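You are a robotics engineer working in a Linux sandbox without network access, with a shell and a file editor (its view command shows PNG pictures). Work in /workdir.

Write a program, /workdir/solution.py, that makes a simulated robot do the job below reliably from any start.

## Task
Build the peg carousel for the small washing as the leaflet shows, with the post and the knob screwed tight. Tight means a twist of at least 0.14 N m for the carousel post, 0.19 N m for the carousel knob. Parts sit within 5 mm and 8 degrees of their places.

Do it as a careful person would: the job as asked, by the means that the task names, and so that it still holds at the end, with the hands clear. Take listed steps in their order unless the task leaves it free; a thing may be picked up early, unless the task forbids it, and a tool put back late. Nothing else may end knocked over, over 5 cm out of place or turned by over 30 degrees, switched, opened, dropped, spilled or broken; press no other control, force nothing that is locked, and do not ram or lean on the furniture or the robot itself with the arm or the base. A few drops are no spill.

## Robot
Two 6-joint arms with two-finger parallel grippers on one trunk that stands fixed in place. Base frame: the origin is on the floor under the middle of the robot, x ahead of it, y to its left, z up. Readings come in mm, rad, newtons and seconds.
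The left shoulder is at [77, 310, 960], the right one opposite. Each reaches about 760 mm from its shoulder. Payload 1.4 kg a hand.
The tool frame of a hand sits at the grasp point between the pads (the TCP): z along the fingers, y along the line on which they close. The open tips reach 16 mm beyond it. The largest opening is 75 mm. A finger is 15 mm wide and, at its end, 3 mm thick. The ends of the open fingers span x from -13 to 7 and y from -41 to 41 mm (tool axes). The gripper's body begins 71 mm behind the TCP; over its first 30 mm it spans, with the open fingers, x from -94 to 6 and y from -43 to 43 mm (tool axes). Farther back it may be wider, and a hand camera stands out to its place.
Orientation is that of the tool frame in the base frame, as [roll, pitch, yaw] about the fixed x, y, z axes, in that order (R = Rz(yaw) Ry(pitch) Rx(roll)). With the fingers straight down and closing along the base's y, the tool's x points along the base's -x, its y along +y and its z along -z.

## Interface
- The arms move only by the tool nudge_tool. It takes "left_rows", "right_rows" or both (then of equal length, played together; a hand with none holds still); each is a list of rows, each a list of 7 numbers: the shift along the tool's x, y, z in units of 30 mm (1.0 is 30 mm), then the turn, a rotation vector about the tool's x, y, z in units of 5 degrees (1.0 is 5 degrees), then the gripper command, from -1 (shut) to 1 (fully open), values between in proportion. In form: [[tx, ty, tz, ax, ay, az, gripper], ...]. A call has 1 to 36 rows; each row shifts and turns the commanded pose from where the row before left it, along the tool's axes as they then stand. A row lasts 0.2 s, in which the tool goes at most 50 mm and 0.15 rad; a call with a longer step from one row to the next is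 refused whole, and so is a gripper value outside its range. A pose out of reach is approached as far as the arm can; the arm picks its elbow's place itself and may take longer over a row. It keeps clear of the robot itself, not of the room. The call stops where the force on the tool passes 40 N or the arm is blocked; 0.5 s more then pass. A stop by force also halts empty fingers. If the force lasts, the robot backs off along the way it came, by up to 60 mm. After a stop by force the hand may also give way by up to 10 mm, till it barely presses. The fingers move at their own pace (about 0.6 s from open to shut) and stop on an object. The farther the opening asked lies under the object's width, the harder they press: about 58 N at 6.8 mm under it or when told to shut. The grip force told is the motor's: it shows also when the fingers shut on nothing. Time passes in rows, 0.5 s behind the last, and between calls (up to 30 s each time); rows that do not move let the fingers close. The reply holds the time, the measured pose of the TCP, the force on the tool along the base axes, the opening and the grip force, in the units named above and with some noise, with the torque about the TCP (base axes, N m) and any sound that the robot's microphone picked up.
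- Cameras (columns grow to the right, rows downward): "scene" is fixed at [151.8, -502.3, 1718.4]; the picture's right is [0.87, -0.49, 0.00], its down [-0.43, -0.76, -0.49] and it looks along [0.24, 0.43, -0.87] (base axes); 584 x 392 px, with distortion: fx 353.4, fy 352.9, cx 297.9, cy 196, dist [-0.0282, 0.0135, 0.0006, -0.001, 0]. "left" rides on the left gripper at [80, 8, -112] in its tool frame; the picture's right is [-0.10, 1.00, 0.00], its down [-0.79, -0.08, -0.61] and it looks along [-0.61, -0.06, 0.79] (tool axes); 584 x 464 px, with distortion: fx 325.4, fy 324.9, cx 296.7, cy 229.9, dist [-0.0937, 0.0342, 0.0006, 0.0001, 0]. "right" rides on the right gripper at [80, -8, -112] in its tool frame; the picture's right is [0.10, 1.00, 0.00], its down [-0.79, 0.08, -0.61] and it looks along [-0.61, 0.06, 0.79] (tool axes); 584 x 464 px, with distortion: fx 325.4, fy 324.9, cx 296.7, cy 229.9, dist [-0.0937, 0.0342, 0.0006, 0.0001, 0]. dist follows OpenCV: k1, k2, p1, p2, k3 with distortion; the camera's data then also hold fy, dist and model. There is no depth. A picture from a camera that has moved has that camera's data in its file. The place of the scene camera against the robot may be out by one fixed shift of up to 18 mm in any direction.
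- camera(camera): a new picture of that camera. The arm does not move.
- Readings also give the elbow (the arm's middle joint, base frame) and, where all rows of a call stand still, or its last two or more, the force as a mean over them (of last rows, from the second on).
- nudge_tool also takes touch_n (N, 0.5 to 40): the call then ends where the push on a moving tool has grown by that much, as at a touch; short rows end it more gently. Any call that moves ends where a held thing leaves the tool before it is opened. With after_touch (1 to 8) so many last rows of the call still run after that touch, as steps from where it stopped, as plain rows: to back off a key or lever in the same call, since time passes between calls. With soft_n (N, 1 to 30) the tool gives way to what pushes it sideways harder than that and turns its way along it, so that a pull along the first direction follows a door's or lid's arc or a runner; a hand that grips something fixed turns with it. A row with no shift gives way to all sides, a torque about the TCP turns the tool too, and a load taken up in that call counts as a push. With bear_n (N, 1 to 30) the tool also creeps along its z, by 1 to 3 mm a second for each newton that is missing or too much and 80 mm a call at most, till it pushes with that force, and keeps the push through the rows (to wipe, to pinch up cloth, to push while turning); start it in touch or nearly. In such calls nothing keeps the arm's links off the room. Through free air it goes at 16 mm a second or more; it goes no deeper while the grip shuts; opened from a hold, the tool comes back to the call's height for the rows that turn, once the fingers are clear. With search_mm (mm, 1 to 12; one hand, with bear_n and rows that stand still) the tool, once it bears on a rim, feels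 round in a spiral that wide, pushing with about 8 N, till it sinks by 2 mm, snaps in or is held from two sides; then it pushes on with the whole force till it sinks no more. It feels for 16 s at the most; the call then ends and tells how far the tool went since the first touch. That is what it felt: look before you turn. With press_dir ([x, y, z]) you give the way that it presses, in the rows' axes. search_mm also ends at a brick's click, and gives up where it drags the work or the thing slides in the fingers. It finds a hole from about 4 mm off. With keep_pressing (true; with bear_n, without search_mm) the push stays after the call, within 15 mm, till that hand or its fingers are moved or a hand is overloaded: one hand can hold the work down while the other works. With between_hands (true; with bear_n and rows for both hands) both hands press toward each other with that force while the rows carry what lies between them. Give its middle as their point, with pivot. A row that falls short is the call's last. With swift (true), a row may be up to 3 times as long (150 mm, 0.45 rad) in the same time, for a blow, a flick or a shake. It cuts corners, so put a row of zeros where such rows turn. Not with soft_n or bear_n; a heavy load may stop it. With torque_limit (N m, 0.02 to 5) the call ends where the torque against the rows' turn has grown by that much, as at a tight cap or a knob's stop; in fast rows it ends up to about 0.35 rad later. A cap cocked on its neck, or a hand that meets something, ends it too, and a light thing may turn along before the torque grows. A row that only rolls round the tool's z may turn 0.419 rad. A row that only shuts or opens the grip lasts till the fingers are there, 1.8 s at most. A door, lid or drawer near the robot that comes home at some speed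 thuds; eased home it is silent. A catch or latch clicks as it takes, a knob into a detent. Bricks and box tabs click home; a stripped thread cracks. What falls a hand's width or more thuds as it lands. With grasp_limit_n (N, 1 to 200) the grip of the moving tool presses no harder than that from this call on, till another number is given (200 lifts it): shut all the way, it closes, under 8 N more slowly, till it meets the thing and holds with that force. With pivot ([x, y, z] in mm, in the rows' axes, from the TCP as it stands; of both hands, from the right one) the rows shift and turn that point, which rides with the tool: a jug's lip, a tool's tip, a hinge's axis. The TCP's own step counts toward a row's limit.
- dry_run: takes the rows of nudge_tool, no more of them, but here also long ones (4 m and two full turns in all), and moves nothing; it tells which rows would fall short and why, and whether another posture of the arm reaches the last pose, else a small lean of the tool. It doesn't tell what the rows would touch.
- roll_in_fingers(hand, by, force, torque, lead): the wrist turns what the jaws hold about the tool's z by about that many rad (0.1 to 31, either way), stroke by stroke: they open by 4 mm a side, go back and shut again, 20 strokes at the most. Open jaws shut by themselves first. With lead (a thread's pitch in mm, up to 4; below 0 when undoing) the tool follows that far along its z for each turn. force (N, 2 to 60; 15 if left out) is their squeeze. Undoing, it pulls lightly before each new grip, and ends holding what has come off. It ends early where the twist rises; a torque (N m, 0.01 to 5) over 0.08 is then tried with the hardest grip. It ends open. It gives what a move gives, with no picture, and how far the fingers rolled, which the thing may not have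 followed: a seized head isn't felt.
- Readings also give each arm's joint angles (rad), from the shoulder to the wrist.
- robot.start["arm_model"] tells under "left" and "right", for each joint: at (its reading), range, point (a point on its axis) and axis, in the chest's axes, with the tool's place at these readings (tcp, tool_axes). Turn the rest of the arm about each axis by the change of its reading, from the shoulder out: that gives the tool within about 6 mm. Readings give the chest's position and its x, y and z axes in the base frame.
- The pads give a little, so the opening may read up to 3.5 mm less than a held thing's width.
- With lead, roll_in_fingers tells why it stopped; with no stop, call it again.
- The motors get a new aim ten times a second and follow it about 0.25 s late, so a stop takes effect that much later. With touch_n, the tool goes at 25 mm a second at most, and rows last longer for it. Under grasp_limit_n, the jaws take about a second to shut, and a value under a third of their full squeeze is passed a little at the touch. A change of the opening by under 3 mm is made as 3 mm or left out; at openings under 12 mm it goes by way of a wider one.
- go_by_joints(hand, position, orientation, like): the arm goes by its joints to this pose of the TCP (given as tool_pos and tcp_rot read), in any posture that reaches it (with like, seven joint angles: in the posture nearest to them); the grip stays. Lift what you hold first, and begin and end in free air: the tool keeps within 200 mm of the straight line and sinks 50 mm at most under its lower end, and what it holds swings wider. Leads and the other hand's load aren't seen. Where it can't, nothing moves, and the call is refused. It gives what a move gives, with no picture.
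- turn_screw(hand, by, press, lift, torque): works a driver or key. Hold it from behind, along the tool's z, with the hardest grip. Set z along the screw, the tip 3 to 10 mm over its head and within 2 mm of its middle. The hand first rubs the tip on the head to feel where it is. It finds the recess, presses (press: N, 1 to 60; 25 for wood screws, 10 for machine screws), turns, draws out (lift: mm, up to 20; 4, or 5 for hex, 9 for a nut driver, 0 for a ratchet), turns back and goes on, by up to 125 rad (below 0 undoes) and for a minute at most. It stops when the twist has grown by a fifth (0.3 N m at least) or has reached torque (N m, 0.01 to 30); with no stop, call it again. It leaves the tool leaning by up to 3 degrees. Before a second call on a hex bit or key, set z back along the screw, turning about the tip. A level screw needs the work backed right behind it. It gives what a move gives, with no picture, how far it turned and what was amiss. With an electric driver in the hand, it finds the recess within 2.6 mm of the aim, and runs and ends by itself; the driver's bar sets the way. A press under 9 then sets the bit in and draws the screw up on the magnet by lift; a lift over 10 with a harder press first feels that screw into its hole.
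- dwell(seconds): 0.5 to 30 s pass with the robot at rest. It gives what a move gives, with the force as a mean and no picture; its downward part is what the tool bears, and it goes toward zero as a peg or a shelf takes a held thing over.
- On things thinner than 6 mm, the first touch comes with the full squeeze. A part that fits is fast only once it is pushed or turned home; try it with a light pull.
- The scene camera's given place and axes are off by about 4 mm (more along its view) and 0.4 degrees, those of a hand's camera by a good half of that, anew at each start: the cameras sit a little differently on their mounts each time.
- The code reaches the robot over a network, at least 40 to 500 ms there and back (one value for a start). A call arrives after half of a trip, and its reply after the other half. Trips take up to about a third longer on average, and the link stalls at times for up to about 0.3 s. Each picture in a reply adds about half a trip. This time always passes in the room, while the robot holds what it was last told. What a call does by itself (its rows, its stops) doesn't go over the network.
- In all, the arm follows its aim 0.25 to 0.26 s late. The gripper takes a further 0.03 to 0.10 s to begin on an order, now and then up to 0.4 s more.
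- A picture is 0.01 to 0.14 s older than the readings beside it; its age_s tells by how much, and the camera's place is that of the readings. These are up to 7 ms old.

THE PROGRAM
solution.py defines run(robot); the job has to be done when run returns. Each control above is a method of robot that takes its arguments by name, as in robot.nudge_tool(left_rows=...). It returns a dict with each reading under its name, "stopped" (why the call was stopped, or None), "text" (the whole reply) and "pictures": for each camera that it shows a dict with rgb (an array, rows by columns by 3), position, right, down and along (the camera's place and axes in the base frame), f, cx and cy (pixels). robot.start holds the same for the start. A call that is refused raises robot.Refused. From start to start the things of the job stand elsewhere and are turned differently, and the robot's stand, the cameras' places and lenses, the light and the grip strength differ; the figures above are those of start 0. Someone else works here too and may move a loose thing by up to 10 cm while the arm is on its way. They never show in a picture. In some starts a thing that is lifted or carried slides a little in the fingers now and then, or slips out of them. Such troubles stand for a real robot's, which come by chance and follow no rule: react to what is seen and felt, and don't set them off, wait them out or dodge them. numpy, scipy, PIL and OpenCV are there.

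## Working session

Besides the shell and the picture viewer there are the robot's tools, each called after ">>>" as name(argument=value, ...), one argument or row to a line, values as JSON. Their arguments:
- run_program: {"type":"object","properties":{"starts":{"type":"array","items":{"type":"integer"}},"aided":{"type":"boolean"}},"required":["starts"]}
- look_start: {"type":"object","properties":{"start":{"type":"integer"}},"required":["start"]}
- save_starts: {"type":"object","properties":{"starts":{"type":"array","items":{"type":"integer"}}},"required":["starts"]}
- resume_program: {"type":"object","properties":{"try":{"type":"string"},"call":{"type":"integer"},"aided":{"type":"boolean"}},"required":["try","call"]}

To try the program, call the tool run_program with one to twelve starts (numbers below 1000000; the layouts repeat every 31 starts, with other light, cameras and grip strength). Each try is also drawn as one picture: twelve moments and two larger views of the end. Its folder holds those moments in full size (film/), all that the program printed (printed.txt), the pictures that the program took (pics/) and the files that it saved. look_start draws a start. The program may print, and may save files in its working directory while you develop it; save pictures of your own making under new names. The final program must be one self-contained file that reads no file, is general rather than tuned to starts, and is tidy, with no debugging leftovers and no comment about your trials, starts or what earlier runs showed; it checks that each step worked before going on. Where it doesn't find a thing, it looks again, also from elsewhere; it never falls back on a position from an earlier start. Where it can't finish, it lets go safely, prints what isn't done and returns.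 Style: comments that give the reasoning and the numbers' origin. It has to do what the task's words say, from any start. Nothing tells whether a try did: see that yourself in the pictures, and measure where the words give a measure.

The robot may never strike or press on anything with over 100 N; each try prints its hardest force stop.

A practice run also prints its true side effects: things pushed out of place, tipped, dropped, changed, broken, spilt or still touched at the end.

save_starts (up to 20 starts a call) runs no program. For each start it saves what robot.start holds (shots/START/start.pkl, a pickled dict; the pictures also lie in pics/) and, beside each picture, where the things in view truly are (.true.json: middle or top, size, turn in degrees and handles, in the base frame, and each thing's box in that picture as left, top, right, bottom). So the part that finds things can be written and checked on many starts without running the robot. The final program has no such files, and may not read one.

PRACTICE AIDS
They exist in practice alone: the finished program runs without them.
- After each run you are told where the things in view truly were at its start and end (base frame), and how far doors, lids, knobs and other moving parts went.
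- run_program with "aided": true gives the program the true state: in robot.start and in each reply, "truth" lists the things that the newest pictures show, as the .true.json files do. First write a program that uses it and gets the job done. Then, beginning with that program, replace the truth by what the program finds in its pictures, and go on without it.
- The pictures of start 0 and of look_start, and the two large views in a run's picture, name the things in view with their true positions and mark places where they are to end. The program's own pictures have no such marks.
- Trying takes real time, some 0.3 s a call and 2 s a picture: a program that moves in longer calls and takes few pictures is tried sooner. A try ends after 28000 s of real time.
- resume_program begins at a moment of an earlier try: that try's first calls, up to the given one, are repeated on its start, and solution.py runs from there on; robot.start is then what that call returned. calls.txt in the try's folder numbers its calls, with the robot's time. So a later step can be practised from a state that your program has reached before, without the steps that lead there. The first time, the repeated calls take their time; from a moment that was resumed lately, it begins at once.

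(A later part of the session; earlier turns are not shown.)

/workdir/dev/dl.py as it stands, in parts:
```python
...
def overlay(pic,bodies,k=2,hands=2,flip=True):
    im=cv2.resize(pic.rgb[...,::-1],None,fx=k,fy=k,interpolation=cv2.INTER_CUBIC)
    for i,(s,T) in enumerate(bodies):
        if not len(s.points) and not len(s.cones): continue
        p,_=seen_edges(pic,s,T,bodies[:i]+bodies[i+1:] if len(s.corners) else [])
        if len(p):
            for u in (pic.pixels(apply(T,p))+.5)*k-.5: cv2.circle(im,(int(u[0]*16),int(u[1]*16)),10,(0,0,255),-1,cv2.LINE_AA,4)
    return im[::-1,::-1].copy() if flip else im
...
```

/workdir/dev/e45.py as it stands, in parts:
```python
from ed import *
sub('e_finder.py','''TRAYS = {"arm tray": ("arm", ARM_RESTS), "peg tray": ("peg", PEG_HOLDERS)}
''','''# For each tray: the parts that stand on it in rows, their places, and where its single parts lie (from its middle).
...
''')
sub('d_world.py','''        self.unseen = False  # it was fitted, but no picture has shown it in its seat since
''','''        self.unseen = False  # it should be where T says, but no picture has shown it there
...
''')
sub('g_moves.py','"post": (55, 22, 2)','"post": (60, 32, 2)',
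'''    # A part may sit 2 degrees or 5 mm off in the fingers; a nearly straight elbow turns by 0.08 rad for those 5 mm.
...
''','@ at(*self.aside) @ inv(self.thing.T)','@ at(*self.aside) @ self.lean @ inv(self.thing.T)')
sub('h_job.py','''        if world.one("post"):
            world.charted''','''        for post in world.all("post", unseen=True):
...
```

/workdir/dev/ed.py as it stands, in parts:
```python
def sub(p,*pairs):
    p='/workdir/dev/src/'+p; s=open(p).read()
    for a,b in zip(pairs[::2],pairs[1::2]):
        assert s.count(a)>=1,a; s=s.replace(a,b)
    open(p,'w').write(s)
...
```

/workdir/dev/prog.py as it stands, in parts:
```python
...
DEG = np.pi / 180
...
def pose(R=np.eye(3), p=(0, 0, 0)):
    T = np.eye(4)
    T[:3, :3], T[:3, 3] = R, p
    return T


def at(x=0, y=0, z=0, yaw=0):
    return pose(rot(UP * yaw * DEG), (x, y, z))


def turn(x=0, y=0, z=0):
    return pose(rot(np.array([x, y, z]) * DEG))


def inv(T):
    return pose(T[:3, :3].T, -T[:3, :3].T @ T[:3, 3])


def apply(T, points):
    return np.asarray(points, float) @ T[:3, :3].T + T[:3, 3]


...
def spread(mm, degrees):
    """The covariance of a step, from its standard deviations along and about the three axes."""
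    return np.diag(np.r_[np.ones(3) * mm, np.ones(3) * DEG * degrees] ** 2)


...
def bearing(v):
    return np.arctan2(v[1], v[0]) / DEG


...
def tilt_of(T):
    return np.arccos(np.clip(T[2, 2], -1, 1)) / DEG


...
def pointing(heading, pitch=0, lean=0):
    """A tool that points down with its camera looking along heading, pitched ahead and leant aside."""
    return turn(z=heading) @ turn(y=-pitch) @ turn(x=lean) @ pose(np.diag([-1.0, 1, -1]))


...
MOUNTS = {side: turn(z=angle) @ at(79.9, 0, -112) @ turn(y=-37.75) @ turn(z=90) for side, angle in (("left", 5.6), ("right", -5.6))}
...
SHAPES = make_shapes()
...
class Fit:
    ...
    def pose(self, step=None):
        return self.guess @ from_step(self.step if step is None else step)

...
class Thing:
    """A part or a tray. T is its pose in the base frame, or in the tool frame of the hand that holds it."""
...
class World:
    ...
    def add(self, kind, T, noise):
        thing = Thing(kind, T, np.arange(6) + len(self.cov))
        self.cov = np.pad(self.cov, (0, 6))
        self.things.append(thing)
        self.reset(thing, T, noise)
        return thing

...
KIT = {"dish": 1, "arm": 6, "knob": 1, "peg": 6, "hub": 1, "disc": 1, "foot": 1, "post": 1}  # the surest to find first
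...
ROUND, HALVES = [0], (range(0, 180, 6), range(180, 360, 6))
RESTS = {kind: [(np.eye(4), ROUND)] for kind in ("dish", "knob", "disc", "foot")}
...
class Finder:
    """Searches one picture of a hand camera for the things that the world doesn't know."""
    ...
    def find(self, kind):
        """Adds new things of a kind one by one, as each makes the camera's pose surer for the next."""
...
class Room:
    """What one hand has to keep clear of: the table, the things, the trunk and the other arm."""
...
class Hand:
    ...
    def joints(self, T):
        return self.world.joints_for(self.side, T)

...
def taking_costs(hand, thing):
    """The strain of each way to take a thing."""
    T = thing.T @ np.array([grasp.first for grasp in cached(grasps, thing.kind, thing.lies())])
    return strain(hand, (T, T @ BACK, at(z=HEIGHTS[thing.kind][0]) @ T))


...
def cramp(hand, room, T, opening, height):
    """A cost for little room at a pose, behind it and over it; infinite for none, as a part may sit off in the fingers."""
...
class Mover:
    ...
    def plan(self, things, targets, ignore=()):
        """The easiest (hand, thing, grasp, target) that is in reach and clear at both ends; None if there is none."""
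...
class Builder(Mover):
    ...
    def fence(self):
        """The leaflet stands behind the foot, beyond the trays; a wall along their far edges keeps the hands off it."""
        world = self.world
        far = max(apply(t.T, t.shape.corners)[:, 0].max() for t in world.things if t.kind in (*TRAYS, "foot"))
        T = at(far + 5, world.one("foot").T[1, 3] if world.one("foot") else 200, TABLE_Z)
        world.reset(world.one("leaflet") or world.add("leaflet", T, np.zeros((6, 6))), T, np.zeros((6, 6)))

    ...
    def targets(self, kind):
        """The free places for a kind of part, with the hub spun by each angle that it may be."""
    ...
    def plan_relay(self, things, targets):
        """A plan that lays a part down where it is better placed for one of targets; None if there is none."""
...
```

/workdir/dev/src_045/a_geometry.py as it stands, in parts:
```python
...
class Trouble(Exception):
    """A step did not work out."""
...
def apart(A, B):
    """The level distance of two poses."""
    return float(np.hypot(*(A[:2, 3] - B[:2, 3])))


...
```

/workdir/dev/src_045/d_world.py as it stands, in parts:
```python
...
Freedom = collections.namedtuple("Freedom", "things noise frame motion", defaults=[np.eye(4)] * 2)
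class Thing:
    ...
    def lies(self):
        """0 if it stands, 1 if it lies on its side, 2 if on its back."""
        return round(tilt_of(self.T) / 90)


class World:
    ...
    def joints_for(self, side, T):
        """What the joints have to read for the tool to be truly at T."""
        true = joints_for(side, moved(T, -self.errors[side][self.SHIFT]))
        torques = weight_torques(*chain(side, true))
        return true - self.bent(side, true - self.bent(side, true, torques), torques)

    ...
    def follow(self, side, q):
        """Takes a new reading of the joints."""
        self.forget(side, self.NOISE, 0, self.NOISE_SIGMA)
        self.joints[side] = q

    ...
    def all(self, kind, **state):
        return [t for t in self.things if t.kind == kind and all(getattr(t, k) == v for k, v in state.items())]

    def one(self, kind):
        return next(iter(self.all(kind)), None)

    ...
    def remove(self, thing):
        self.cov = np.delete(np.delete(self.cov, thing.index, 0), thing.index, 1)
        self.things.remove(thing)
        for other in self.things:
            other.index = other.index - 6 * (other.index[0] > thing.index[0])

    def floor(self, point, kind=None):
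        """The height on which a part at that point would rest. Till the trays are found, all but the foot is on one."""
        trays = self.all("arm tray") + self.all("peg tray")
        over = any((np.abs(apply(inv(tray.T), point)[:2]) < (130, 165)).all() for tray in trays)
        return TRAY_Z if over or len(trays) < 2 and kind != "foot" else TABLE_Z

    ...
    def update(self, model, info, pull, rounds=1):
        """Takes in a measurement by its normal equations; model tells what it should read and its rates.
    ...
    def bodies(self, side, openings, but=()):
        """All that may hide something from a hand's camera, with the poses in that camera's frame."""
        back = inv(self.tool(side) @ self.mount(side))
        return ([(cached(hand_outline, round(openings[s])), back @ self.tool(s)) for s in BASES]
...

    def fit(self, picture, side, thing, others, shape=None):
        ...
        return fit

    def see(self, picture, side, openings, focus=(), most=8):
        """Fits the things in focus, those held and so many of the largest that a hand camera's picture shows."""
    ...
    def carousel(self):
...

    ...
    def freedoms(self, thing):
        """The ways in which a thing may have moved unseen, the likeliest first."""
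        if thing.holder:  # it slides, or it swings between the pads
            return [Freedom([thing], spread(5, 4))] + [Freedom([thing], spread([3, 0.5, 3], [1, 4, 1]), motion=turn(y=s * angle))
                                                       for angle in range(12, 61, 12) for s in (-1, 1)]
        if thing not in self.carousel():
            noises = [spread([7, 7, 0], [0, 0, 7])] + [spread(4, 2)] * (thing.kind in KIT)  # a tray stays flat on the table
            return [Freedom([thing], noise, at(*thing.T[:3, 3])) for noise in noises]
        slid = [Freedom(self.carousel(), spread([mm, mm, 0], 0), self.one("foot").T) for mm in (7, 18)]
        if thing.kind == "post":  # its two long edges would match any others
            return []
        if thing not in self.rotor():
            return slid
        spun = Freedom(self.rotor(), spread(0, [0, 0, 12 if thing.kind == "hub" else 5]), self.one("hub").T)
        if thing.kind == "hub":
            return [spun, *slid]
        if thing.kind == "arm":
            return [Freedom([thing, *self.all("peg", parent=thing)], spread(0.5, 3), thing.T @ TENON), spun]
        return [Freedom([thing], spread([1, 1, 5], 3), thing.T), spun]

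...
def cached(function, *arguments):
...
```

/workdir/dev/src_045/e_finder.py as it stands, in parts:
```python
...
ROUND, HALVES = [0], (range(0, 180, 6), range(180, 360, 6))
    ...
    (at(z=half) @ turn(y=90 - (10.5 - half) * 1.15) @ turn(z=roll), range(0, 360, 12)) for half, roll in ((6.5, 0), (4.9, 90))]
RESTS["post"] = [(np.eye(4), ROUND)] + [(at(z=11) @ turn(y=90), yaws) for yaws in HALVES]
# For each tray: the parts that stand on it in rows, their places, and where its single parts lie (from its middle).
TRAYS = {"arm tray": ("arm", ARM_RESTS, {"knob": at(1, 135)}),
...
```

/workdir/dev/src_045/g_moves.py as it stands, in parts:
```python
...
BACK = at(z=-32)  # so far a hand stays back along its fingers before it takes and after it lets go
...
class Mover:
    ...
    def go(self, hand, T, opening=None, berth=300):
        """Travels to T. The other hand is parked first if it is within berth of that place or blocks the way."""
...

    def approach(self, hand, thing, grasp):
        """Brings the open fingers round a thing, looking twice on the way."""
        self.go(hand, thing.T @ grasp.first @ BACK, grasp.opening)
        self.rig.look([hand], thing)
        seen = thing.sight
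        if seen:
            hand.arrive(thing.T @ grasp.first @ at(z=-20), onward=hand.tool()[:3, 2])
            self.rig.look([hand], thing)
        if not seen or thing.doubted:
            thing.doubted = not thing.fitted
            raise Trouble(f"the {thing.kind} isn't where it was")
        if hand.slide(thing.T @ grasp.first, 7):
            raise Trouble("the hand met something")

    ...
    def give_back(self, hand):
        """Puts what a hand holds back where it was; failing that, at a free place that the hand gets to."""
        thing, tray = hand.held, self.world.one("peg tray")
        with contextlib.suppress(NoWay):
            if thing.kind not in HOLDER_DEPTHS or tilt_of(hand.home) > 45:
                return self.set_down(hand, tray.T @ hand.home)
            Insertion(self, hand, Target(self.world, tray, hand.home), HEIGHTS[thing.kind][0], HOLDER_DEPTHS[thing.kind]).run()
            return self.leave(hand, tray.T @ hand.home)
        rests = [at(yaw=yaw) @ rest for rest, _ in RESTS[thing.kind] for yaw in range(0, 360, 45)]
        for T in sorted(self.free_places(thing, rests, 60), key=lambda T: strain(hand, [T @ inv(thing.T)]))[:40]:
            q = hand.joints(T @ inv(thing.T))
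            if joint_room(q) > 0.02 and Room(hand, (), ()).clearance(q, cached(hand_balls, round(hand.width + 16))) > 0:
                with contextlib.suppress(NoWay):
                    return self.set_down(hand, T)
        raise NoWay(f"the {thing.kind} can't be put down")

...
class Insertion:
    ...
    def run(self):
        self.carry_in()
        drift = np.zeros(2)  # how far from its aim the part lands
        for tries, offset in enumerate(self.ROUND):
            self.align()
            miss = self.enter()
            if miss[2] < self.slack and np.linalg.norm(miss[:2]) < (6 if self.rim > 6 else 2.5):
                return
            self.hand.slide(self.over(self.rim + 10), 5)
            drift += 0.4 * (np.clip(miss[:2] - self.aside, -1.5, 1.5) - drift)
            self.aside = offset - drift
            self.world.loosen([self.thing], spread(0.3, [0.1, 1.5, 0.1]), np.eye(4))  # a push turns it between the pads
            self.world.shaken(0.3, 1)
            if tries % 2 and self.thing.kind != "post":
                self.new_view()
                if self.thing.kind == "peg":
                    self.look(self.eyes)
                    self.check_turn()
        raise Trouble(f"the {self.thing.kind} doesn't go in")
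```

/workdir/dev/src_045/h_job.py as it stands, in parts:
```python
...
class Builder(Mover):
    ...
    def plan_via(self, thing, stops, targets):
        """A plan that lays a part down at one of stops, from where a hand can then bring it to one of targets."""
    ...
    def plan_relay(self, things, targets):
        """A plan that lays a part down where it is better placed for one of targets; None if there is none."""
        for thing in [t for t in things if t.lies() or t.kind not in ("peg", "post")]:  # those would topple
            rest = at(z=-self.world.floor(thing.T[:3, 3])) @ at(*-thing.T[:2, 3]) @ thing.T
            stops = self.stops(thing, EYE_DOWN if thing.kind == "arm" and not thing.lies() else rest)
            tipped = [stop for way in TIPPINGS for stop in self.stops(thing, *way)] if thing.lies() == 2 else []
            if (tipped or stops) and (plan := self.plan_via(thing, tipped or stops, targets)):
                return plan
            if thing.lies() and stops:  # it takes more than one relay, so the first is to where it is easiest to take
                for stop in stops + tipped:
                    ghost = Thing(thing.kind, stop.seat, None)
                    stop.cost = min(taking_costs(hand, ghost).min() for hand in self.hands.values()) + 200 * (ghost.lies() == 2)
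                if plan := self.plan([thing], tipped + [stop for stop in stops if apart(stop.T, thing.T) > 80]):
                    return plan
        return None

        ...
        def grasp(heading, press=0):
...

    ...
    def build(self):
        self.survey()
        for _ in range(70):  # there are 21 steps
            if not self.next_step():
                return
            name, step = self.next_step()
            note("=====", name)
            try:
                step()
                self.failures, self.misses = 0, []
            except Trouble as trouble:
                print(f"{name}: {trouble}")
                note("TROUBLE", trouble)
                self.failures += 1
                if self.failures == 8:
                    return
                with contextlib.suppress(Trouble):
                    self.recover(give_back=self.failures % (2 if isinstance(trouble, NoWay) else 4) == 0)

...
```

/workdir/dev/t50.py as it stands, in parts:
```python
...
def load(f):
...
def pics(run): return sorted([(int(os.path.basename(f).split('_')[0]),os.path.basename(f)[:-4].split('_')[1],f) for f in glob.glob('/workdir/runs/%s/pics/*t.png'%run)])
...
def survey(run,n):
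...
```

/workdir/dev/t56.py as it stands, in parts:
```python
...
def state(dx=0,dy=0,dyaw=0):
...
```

View /workdir/v/a.png

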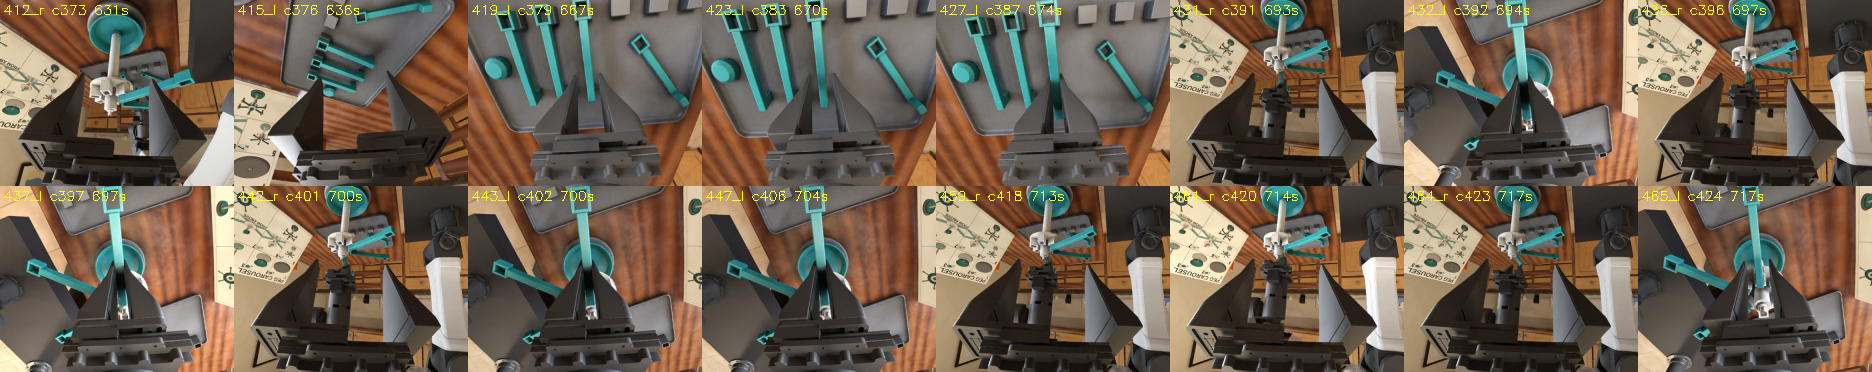

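```bash
cd /workdir/dev; export OMP_NUM_THREADS=1; python3 - <<'E'
from ed import *
sub('d_world.py','''            noises = [spread([7, 7, 0], [0, 0, 7])] + [spread(4, 2)] * (thing.kind in KIT)  # a tray stays flat on the table
            return [Freedom([thing], noise, at(*thing.T[:3, 3])) for noise in noises]
''','''            noises = [spread([7, 7, 0], [0, 0, 7])] + [spread(4, 2)] * (thing.kind in KIT)  # a tray stays flat on the table
            found = [Freedom([thing], noise, at(*thing.T[:3, 3])) for noise in noises]
            if thing.lies():  # it may have come to rest on a tray's rim or on other parts, which stand up to 35 mm high
                long_axis = thing.T[:3, 0 if thing.kind == "arm" else 2]
                frame = at(*apply(thing.T, thing.shape.middle), bearing(long_axis))
                found += [Freedom([thing], spread([7, 7, 4], [2, 4, 4]), frame, at(z=rise) @ turn(y=slope))
                          for rise, slope in itertools.product((8, 18), (0, -10, 10))]
            return found
''')
E
python3 build.py
cat > t57.py <<'E'
from t50 import *; import collections,t56
run='045_start643'; W=survey(run,80); P={k:(s,f) for k,s,f in pics(run)}
def look(k,op,focus=()):
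    s,f=P[k]; p=load(f); W.follow(s,joints_for(s,p.given@inv(MOUNTS[s]))); o={'left':op,'right':75}; W.see(p,s,o,focus,most=30); return p,s,o
for t in list(W.things):
    if t.kind in('foot','dish','post','hub') or t.kind=='arm' and t.T[0,3]<380: W.remove(t)
p,s,o=look(415,75); Finder(W,p,s,o,0.6).find('arm'); th=W.things[-1]; print(th.kind,th.T[:3,3],tilt_of(th.T),bearing(th.T[:3,0]))
for k in (419,423): look(k,26); print(th.T[:3,3].round(1),round(tilt_of(th.T),1),round(bearing(th.T[:3,0])),th.sight)
M,V,a=t56.state(); G=at(*(np.array([349,237])-V.one('dish').T[:2,3]))
for t in V.carousel(): t.T=G@t.T
for k in ('arm tray','peg tray','knob','disc'): V.one(k).T=W.one(k).T
for x,y in zip(V.all('peg'),W.all('peg')): x.T=y.T
a.T=th.T; V.errors=W.errors; M.fence(); print('errors',(W.errors['left'][:9]/np.r_[[DEG]*6,1,1,1]).round(1))
for h in M.hands.values(): V.follow(h.side,h.joints(pose(pointing((1 if h.side=='left' else -1)*35,15)[:3,:3],(260,(1 if h.side=='left' else -1)*480,1020))))
pickle.dump(M,open('/tmp/m643.pkl','wb'))
h=M.hands['left']; c=taking_costs(h,a); G=cached(grasps,'arm',2); room=Room(h,[a],(),0)
ok=[(k,G[k].width,G[k].cost,round(c[k]),cramp(h,room,a.T@G[k].first,G[k].opening,35)) for k in np.flatnonzero(c<np.inf)]
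print(len(ok),[o[1:] for o in ok if o[1]>14],sum(o[4]<np.inf for o in ok))
N=collections.Counter(); prog.note=lambda *a:N.update([str(a[:2])[:12]]); t0=time.time(); tg=M.targets('arm'); p=M.plan([a],tg) or M.plan_relay([a],tg); print(p,N,time.time()-t0)
E
cat > t58.py <<'E'
from t50 import *
run='045_start526'; W=survey(run,80); P={k:(s,f) for k,s,f in pics(run)}
for t in list(W.things):
    if t.kind in('foot','dish','post','hub','arm','disc','knob') or t.kind=='peg' and (t.T[0,3]<330 and t.T[1,3]>-50 or t.T[0,3]>400 and t.T[1,3]>-50): W.remove(t)
ims=[]
def look(k,op,focus=()):
    s,f=P[k]; p=load(f); W.follow(s,joints_for(s,p.given@inv(MOUNTS[s]))); o={'left':75,'right':75}; o[s]=op; W.see(p,s,o,focus,most=30); return p,s,o
n=len(W.things); p,s,o=look(1013,75); Finder(W,p,s,o,0.6).find('peg'); th=[t for t in W.all('peg') if t.lies()][0]
for k,op in ((1013,75),(1018,37),(1023,75),(1026,37),(1034,37),(1054,37),(1064,37)):
    p,s,o=look(k,op,[th]); f=W.fit(p,s,th,W.bodies(s,o,[th])); print(k,s,apply(th.T,th.shape.middle).round(1),round(tilt_of(th.T),1),round(bearing(th.T[:3,2])),'roll %.0f'%(np.arcsin(th.T[2,1])/DEG),th.sight,'%.2f'%f.quality,flush=True)
    ims.append(overlay(p,W.bodies(s,o),k=1,flip=False)[:300])
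cv2.imwrite('/workdir/v/a.png',np.vstack([np.hstack(ims[:3]),np.hstack(ims[3:6])]))
E
(timeout 100 python3 t57.py > /tmp/a57 2>&1 & timeout 100 python3 t58.py > /tmp/a58 2>&1; wait); cat /tmp/a57 /tmp/a58
```

```text
arm [306.35 519.13 795.36] 179.33451510074175 -52.02289375594328
[306.3 519.3 795.9] 179.9 -52 True
[306.5 519.5 795.7] 179.8 -52 True
errors [ 0.1  0.1  0.  -4.2  1.2 -2.5  0.4 -5.8  2.9]
86 [(14.5, 25, 3, inf), (14.5, 49, 3, inf), (14.5, 30, 4, inf), (14.5, 54, 4, inf), (14.5, 35, 5, inf), (14.5, 59, 5, inf), (14.5, 40, 6, inf), (14.5, 64, 6, inf)] 52
None Counter({"('plan', inf": 53}) 13.832139492034912
1013 left [359.   42.7 765.5] 85.2 104 roll 85 True 0.67
1018 right [357.8  41.9 770.9] 105.8 97 roll 74 True 0.74
1023 right [357.7  42.4 770.4] 105.9 97 roll 74 True 0.78
1026 right [357.7  42.7 770.4] 105.7 97 roll 74 True 0.76
1034 right [357.8  42.8 770.4] 105.8 97 roll 74 True 0.83
1054 right [357.8  42.8 770.4] 105.7 97 roll 74 True 0.85
1064 right [357.8  42.9 770.4] 105.7 97 roll 74 True 0.82
```

View /workdir/v/a.png

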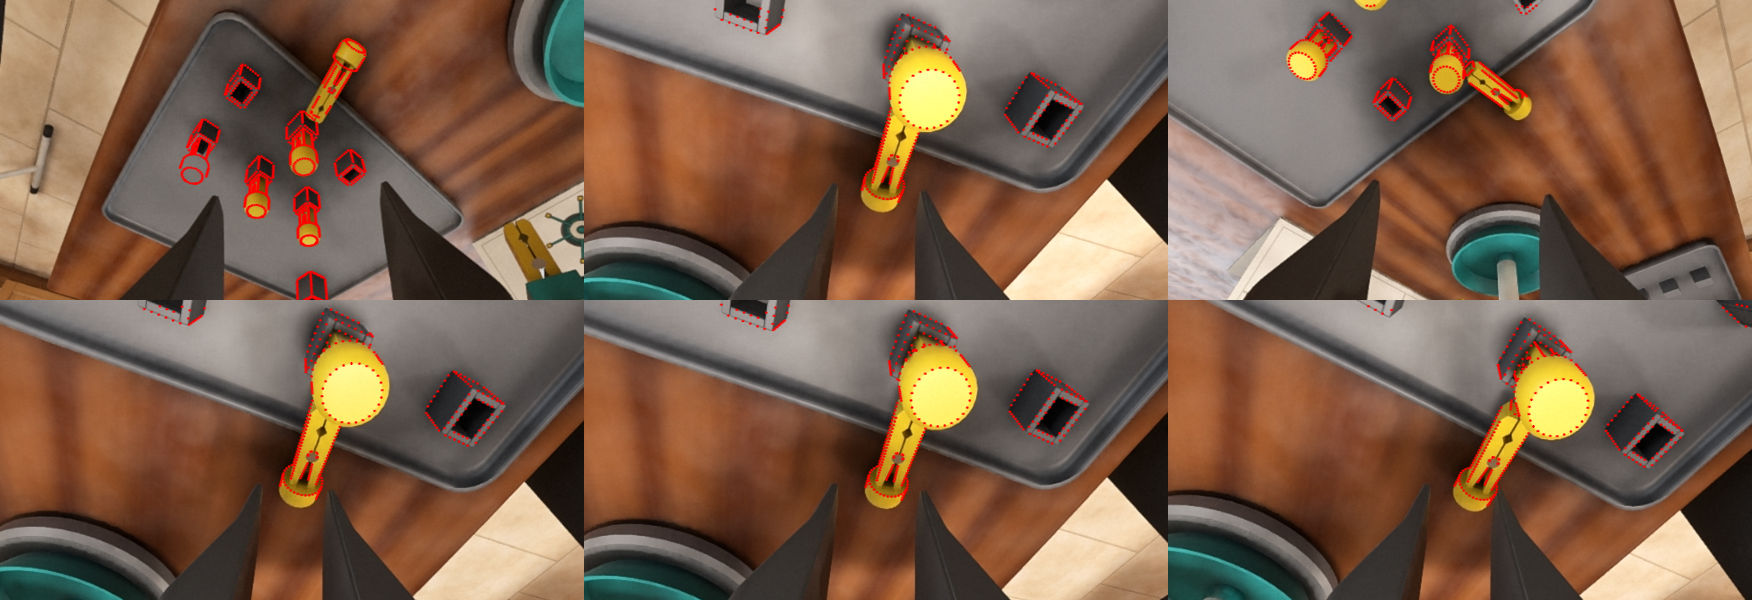

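```bash
cd /workdir/dev; export OMP_NUM_THREADS=1; python3 - <<'E'
from ed import *
sub('h_job.py','''            if thing.lies() and stops:  # it takes more than one relay, so the first is to where it is easiest to take
                for stop in stops + tipped:
                    ghost = Thing(thing.kind, stop.seat, None)
                    stop.cost = min(taking_costs(hand, ghost).min() for hand in self.hands.values()) + 200 * (ghost.lies() == 2)
                if plan := self.plan([thing], tipped + [stop for stop in stops if apart(stop.T, thing.T) > 80]):
                    return plan
''','''            if thing.lies() and stops:  # it takes more than one relay, so the first is to where it is easiest to take
                for stop in stops + tipped:
                    stop.cost = min(taking_costs(hand, Thing(thing.kind, stop.seat, None)).min() for hand in self.hands.values())
                plan = tipped and (self.plan([thing], tipped) or self.plan_via(thing, stops, tipped))
                if plan := plan or self.plan([thing], [stop for stop in stops if apart(stop.T, thing.T) > 80]):
                    return plan
''')
sub('h_job.py','self.failures == 8','self.failures == 12')
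sub('h_job.py','''        for _ in range(70):  # there are 21 steps''','''        for _ in range(80):  # there are 21 steps''')
sub('g_moves.py','''        self.go(hand, thing.T @ grasp.first @ BACK, grasp.opening)
        self.rig.look([hand], thing)
        seen = thing.sight
''','''        planned = thing.T
        self.go(hand, planned @ grasp.first @ BACK, grasp.opening)
        self.rig.look([hand], thing)
        seen = thing.sight
        if seen and thing.lies() and tilt_of(thing.T @ inv(planned)) > 8:  # the grasp's room has to be checked anew
            raise Trouble(f"the {thing.kind} leans on something")
''')
sub('g_moves.py','''        for tries, offset in enumerate(self.ROUND):
''','''        again = max(len(self.mover.misses) - 1, 0) % 3  # after a whole round in vain, the next is wider and goes between
        for tries, offset in enumerate((1 + 0.8 * again) * self.ROUND @ at(yaw=45 * again)[:2, :2]):
''')
E
python3 build.py; grep -n "def tilt_of" -A3 src/a_geometry.py
cat > t59.py <<'E'
from dl import *; import collections,sys
prog.note=lambda *a:None
def chain_of(M,th,n=4):
    out=[]
    for i in range(n):
        t0=time.time(); tg=M.targets(th.kind); p=M.plan([th],tg)
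        if p: return out+['direct %s spin %d'%(p[0].side,p[3].spin)]
        p=M.plan_relay([th],tg)
        if not p: return out+['NONE']
        th.T=p[3].seat; out.append('%s->%s lies %d (%.0fs)'%(p[0].side,th.T[:2,3].round(),th.lies(),time.time()-t0))
    return out
if __name__=='__main__':
    M=pickle.load(open('/tmp/m643.pkl','rb')); W=M.world
    for t in W.things: t.shape=SHAPES[t.kind]
    print(chain_of(M,W.all('arm',fitted=False)[0]))
E
cat >> t58.py <<'E'
import t59
M,n=pickle.load(open('/workdir/runs/042_start456/ck_13.pkl','rb')); V=M.world
for t in V.things: t.shape=SHAPES[t.kind]
G=at(*(np.array([479,203])-V.one('dish').T[:2,3]))
for t in V.carousel(): t.T=G@t.T
for k in ('arm tray','peg tray'): V.one(k).T=W.one(k).T
loose=V.all('peg',fitted=False)
for x,y in zip(loose,[th]+[t for t in W.all('peg') if not t.lies() and not t.doubted]): x.T=y.T
M.fence(); print(t59.chain_of(M,loose[0]))
E
(timeout 120 python3 t59.py > /tmp/a57 2>&1 & timeout 120 python3 t58.py > /tmp/a58 2>&1; wait); cat /tmp/a57; tail -n 2 /tmp/a58
```

```text
117:def tilt_of(T):
118-    return np.arccos(np.clip(T[2, 2], -1, 1)) / DEG
119-
120-
['left->[420. 524.] lies 2 (15s)', 'left->[330. 569.] lies 1 (9s)', 'left->[ 375. -151.] lies 1 (3s)', 'direct right spin -150']
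1064 right [357.8  42.9 770.4] 105.7 97 roll 74 True 0.82
['left->[ 342. -211.] lies 1 (10s)', 'direct right spin 0']
```

```bash
cd /workdir/dev; export OMP_NUM_THREADS=1; cat > t60.py <<'E'
from t50 import *; import sys
run='045_start539'; W0=survey(run,70); P={k:(s,f) for k,s,f in pics(run)}
if sys.argv[1]=='1': RESTS['post']+=[(at(z=11)@turn(y=81),y) for y in HALVES]
for t in list(W0.things):
    if t.kind in('foot','dish'): W0.remove(t)
W0.handled.add('post'); W0.one('post').doubted=True
ims=[]
def look(W,k,op,focus=()):
    s,f=P[k]; p=load(f); W.follow(s,joints_for(s,p.given@inv(MOUNTS[s]))); o={'left':75,'right':75}; o[s]=op; W.see(p,s,o,focus,most=30); return p,s,o
W=W0; th=None
for k in (196,201,204,206,211,213,222,224,233,242,246):
    p,s,o=look(W,k,75); F=Finder(W,p,s,o,0.6); N=[]; prog.note=lambda *a:N.append(a[-1]); F.find('post'); th=W.one('post'); print(k,N[:2],th.doubted,flush=True)
    if not th.doubted: break
ims.append(overlay(p,W.bodies(s,o),k=1,flip=False)[:300])
for k,op in ((276,38),(283,75)):
    p,s,o=look(W,k,op,[th]); f=W.fit(p,s,th,W.bodies(s,o,[th])); print(k,s,apply(th.T,th.shape.middle).round(1),round(tilt_of(th.T),1),round(bearing(th.T[:3,2])),th.sight,'%.2f'%f.quality,flush=True)
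    ims.append(overlay(p,W.bodies(s,o),k=1,flip=False)[:300])
cv2.imwrite('/tmp/p%s.png'%sys.argv[1],np.hstack(ims))
E
timeout 60 python3 -c "
from t50 import *
survey('045_start539',70)" >/dev/null; (timeout 70 python3 t60.py 0 > /tmp/a57 2>&1 & timeout 70 python3 t60.py 1 > /tmp/a58 2>&1; wait); cat /tmp/a57; echo; cat /tmp/a58; python3 -c "
import cv2,numpy as np; cv2.imwrite('/workdir/v/a.png',np.vstack([cv2.imread('/tmp/p%d.png'%k) for k in (0,1)]))"
```

```text
4 right 2
10 right 6
13 right 10
16 right 11
19 right 11
22 right 11
24 right 11
27 right 11
30 right 11
33 right 11
35 right 11
38 right 11
40 right 11
43 left 12
45 left 20

4 right 2
10 right 6
13 right 10
16 right 11
19 right 11
22 right 11
24 right 11
27 right 11
30 right 11
33 right 11
35 right 11
38 right 11
40 right 11
43 left 12
45 left 20
[ WARN:0@0.006] global loadsave.cpp:275 findDecoder imread_('/tmp/p0.png'): can't open/read file: check file path/integrity
[ WARN:0@0.006] global loadsave.cpp:275 findDecoder imread_('/tmp/p1.png'): can't open/read file: check file path/integrity
Traceback (most recent call last):
  File "<string>", line 2, in <module>
    import cv2,numpy as np; cv2.imwrite('/workdir/v/a.png',np.vstack([cv2.imread('/tmp/p%d.png'%k) for k in (0,1)]))
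                            ~~~~~~~~~~~^^^^^^^^^^^^^^^^^^^^^^^^^^^^^^^^^^^^^^^^^^^^^^^^^^^^^^^^^^^^^^^^^^^^^^^^^^^^^
cv2.error: OpenCV(4.12.0) :-1: error: (-5:Bad argument) in function 'imwrite'
> Overload resolution failed:
>  - img data type = object is not supported
>  - Expected Ptr<cv::UMat> for argument 'img'
```

View /workdir/v/a.png

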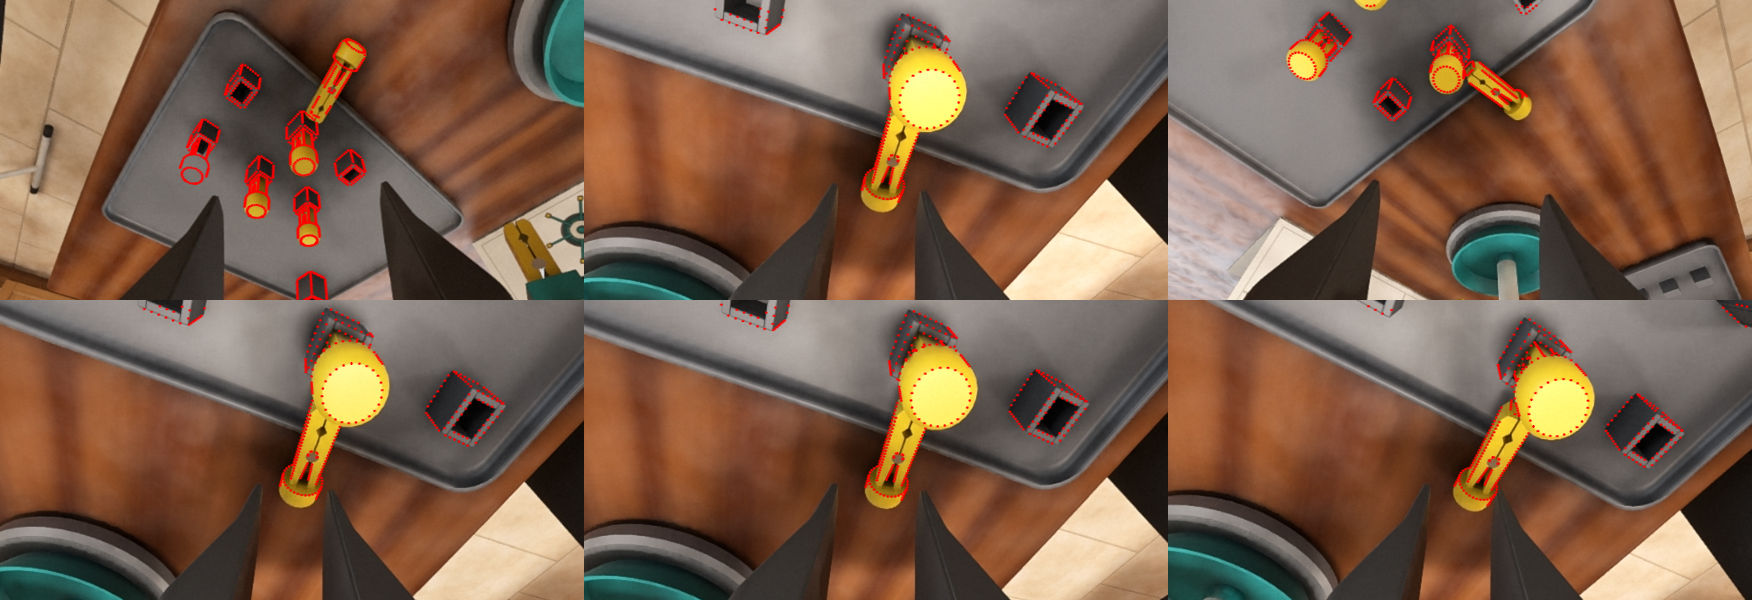

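```bash
cd /workdir/dev; export OMP_NUM_THREADS=1; ls /tmp/w50_045_start539.pkl; sed -i 's/for k in (196,201,204,206,211,213,222,224,233,242,246)/for k in (204,206,213,233,242,246)/' t60.py; (timeout 80 python3 t60.py 0 > /tmp/a57 2>&1 & timeout 80 python3 t60.py 1 > /tmp/a58 2>&1; wait); cat /tmp/a57; echo; cat /tmp/a58; python3 -c "
import cv2,numpy as np; cv2.imwrite('/workdir/v/a.png',np.vstack([cv2.imread('/tmp/p%d.png'%k) for k in (0,1)]))"
```

```text
/tmp/w50_045_start539.pkl
204 ['0.52/1.0/90 0.38/1.0/90', '0.54/1.0/90 0.32/1.0/90'] True
206 ['0.20/1.0/90 0.41/1.0/90', '0.52/1.0/90 0.24/1.0/90'] True
213 ['0.43/1.0/90 0.32/1.0/90', '0.50/1.0/90 0.34/1.0/90'] True
233 ['0.53/1.0/90 0.34/1.0/90', '0.32/1.0/90 0.46/1.0/90'] True
242 ['0.47/1.0/90 0.34/1.0/90', '0.48/1.0/90 0.36/1.0/90'] True
246 ['0.53/1.0/90 0.35/1.0/90', '0.49/1.0/90 0.38/1.0/90'] True
276 left [ 573.2 -147.7  863.4] 0.4 153 None 0.00
283 left [ 573.2 -147.7  863.4] 0.4 153 None 0.00

204 ['0.52/1.0/90 0.38/1.0/90 0.86/1.0/81 0.39/1.0/81'] False
276 left [459.9 382.8 782.3] 80.9 100 True 0.85
283 left [459.5 382.9 782.3] 80.8 101 True 0.84
```

View /workdir/v/a.png

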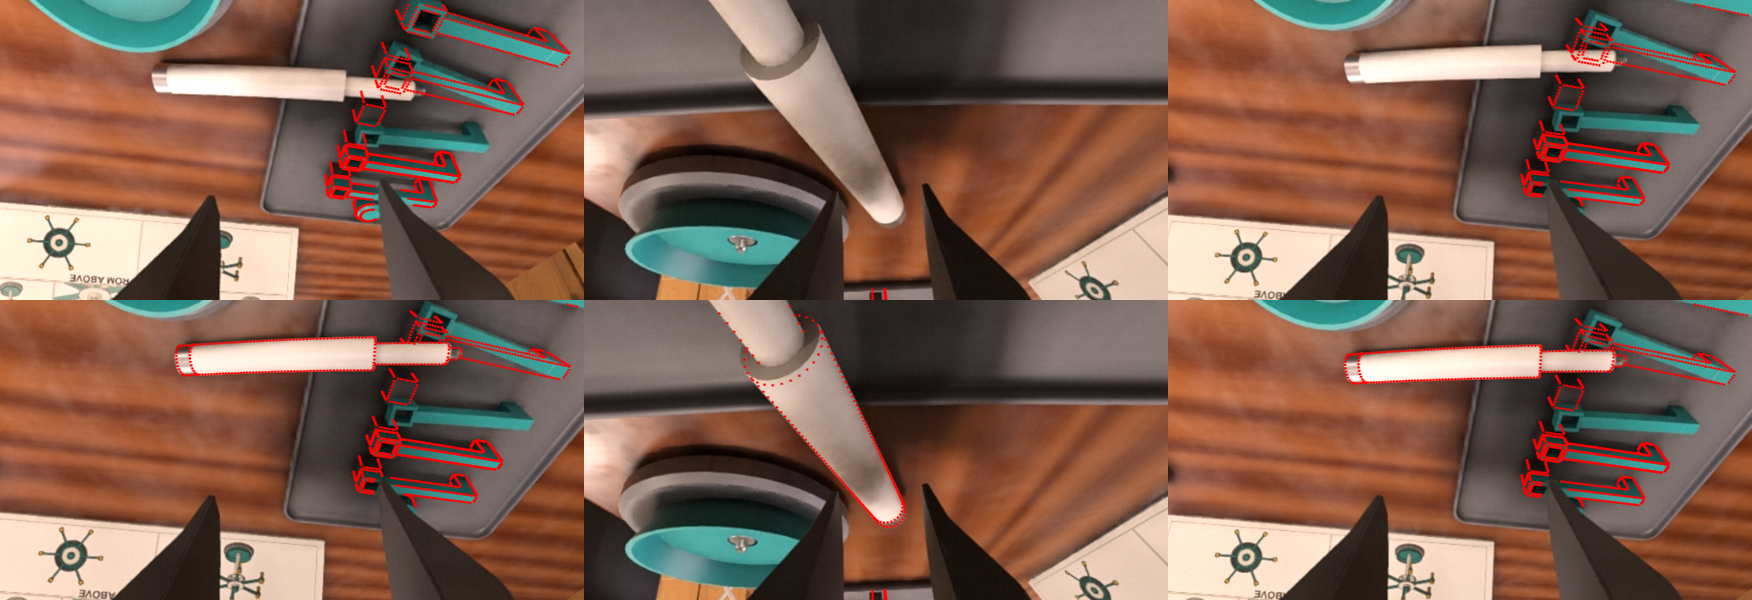

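```bash
cd /workdir/dev; export OMP_NUM_THREADS=1; python3 - <<'E'
from ed import *
sub('e_finder.py','''RESTS["post"] = [(np.eye(4), ROUND)] + [(at(z=11) @ turn(y=90), yaws) for yaws in HALVES]
''','''# The post stands, lies flat, or lies with its top on a block or a part (some 30 mm high, so by 9 degrees).
RESTS["post"] = [(np.eye(4), ROUND)] + [(at(z=11) @ turn(y=tilt), yaws) for tilt in (90, 81) for yaws in HALVES]
''')
sub('g_moves.py','''        rests = [at(yaw=yaw) @ rest for rest, _ in RESTS[thing.kind] for yaw in range(0, 360, 45)]
''','''        rests = [at(yaw=yaw) @ rest for rest, _ in RESTS[thing.kind][:3] for yaw in range(0, 360, 45)]  # those that need no prop
''')
E
grep -n 'RESTS\["' src/e_finder.py; python3 - <<'E'
from ed import *
sub('g_moves.py','''        rests = [at(yaw=yaw) @ rest for rest, _ in RESTS[thing.kind][:3] for yaw in range(0, 360, 45)]  # those that need no prop
''','''        rests = [at(yaw=yaw) @ rest for rest, _ in RESTS[thing.kind] for yaw in range(0, 360, 45)]
''')
E
python3 build.py; python3 final.py; cp /workdir/solution.py final_046.py; rm -rf src_046; cp -r src src_046; diff final_045.py final_046.py; (timeout 170 python3 mock.py 2 > /tmp/m3.txt 2>&1 & timeout 170 python3 mock.py 30 > /tmp/m21.txt 2>&1; wait); for f in /tmp/m3.txt /tmp/m21.txt; do tail -n 3 $f; done
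```

```text
9:RESTS["hub"] = [(np.eye(4), range(0, 60, 6))]
13:RESTS["arm"] = list(itertools.product([np.eye(4), EYE_DOWN, *ON_SIDE, at(z=34) @ turn(x=180)], HALVES))
14:RESTS["peg"] = [(np.eye(4), range(0, 180, 30))] + [
17:RESTS["post"] = [(np.eye(4), ROUND)] + [(at(z=11) @ turn(y=tilt), yaws) for tilt in (90, 81) for yaws in HALVES]
2742 lines; longest 147
1013c1013,1019
<             return [Freedom([thing], noise, at(*thing.T[:3, 3])) for noise in noises]
---
>             found = [Freedom([thing], noise, at(*thing.T[:3, 3])) for noise in noises]
>             if thing.lies():  # it may have come to rest on a tray's rim or on other parts, which stand up to 35 mm high
>                 long_axis = thing.T[:3, 0 if thing.kind == "arm" else 2]
>                 frame = at(*apply(thing.T, thing.shape.middle), bearing(long_axis))
>                 found += [Freedom([thing], spread([7, 7, 4], [2, 4, 4]), frame, at(z=rise) @ turn(y=slope))
>                           for rise, slope in itertools.product((8, 18), (0, -10, 10))]
>             return found
1156c1162,1163
< RESTS["post"] = [(np.eye(4), ROUND)] + [(at(z=11) @ turn(y=90), yaws) for yaws in HALVES]
---
> # The post stands, lies flat, or lies with its top on a block or a part (some 30 mm high, so by 9 degrees).
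> RESTS["post"] = [(np.eye(4), ROUND)] + [(at(z=11) @ turn(y=tilt), yaws) for tilt in (90, 81) for yaws in HALVES]
1886c1893,1894
<         self.go(hand, thing.T @ grasp.first @ BACK, grasp.opening)
---
>         planned = thing.T
>         self.go(hand, planned @ grasp.first @ BACK, grasp.opening)
1888a1897,1898
>         if seen and thing.lies() and tilt_of(thing.T @ inv(planned)) > 8:  # the grasp's room has to be checked anew
>             raise Trouble(f"the {thing.kind} leans on something")
2159c2169,2170
<         for tries, offset in enumerate(self.ROUND):
---
>         again = max(len(self.mover.misses) - 1, 0) % 3  # after a whole round in vain, the next is wider and goes between
>         for tries, offset in enumerate((1 + 0.8 * again) * self.ROUND @ at(yaw=45 * again)[:2, :2]):
2492,2494c2503,2505
<                     ghost = Thing(thing.kind, stop.seat, None)
<                     stop.cost = min(taking_costs(hand, ghost).min() for hand in self.hands.values()) + 200 * (ghost.lies() == 2)
<                 if plan := self.plan([thing], tipped + [stop for stop in stops if apart(stop.T, thing.T) > 80]):
---
>                     stop.cost = min(taking_costs(hand, Thing(thing.kind, stop.seat, None)).min() for hand in self.hands.values())
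>                 plan = tipped and (self.plan([thing], tipped) or self.plan_via(thing, stops, tipped))
>                 if plan := plan or self.plan([thing], [stop for stop in stops if apart(stop.T, thing.T) > 80]):
2693c2704
<         for _ in range(70):  # there are 21 steps
---
>         for _ in range(80):  # there are 21 steps
2703c2714
<                 if self.failures == 8:
---
>                 if self.failures == 12:
2 1735s robot 55s cpu 269 pics [('tightening the post: there is no clear way for the hand', 1)] {}
30 1738s robot 55s cpu 266 pics [] {}
```

```bash
cd /workdir; cmp solution.py dev/final_046.py && echo same; python3 -c "import ast;ast.parse(open('solution.py').read());print('ok')"; wc solution.py
```

```text
same
ok
  2741  19354 149579 solution.py
```

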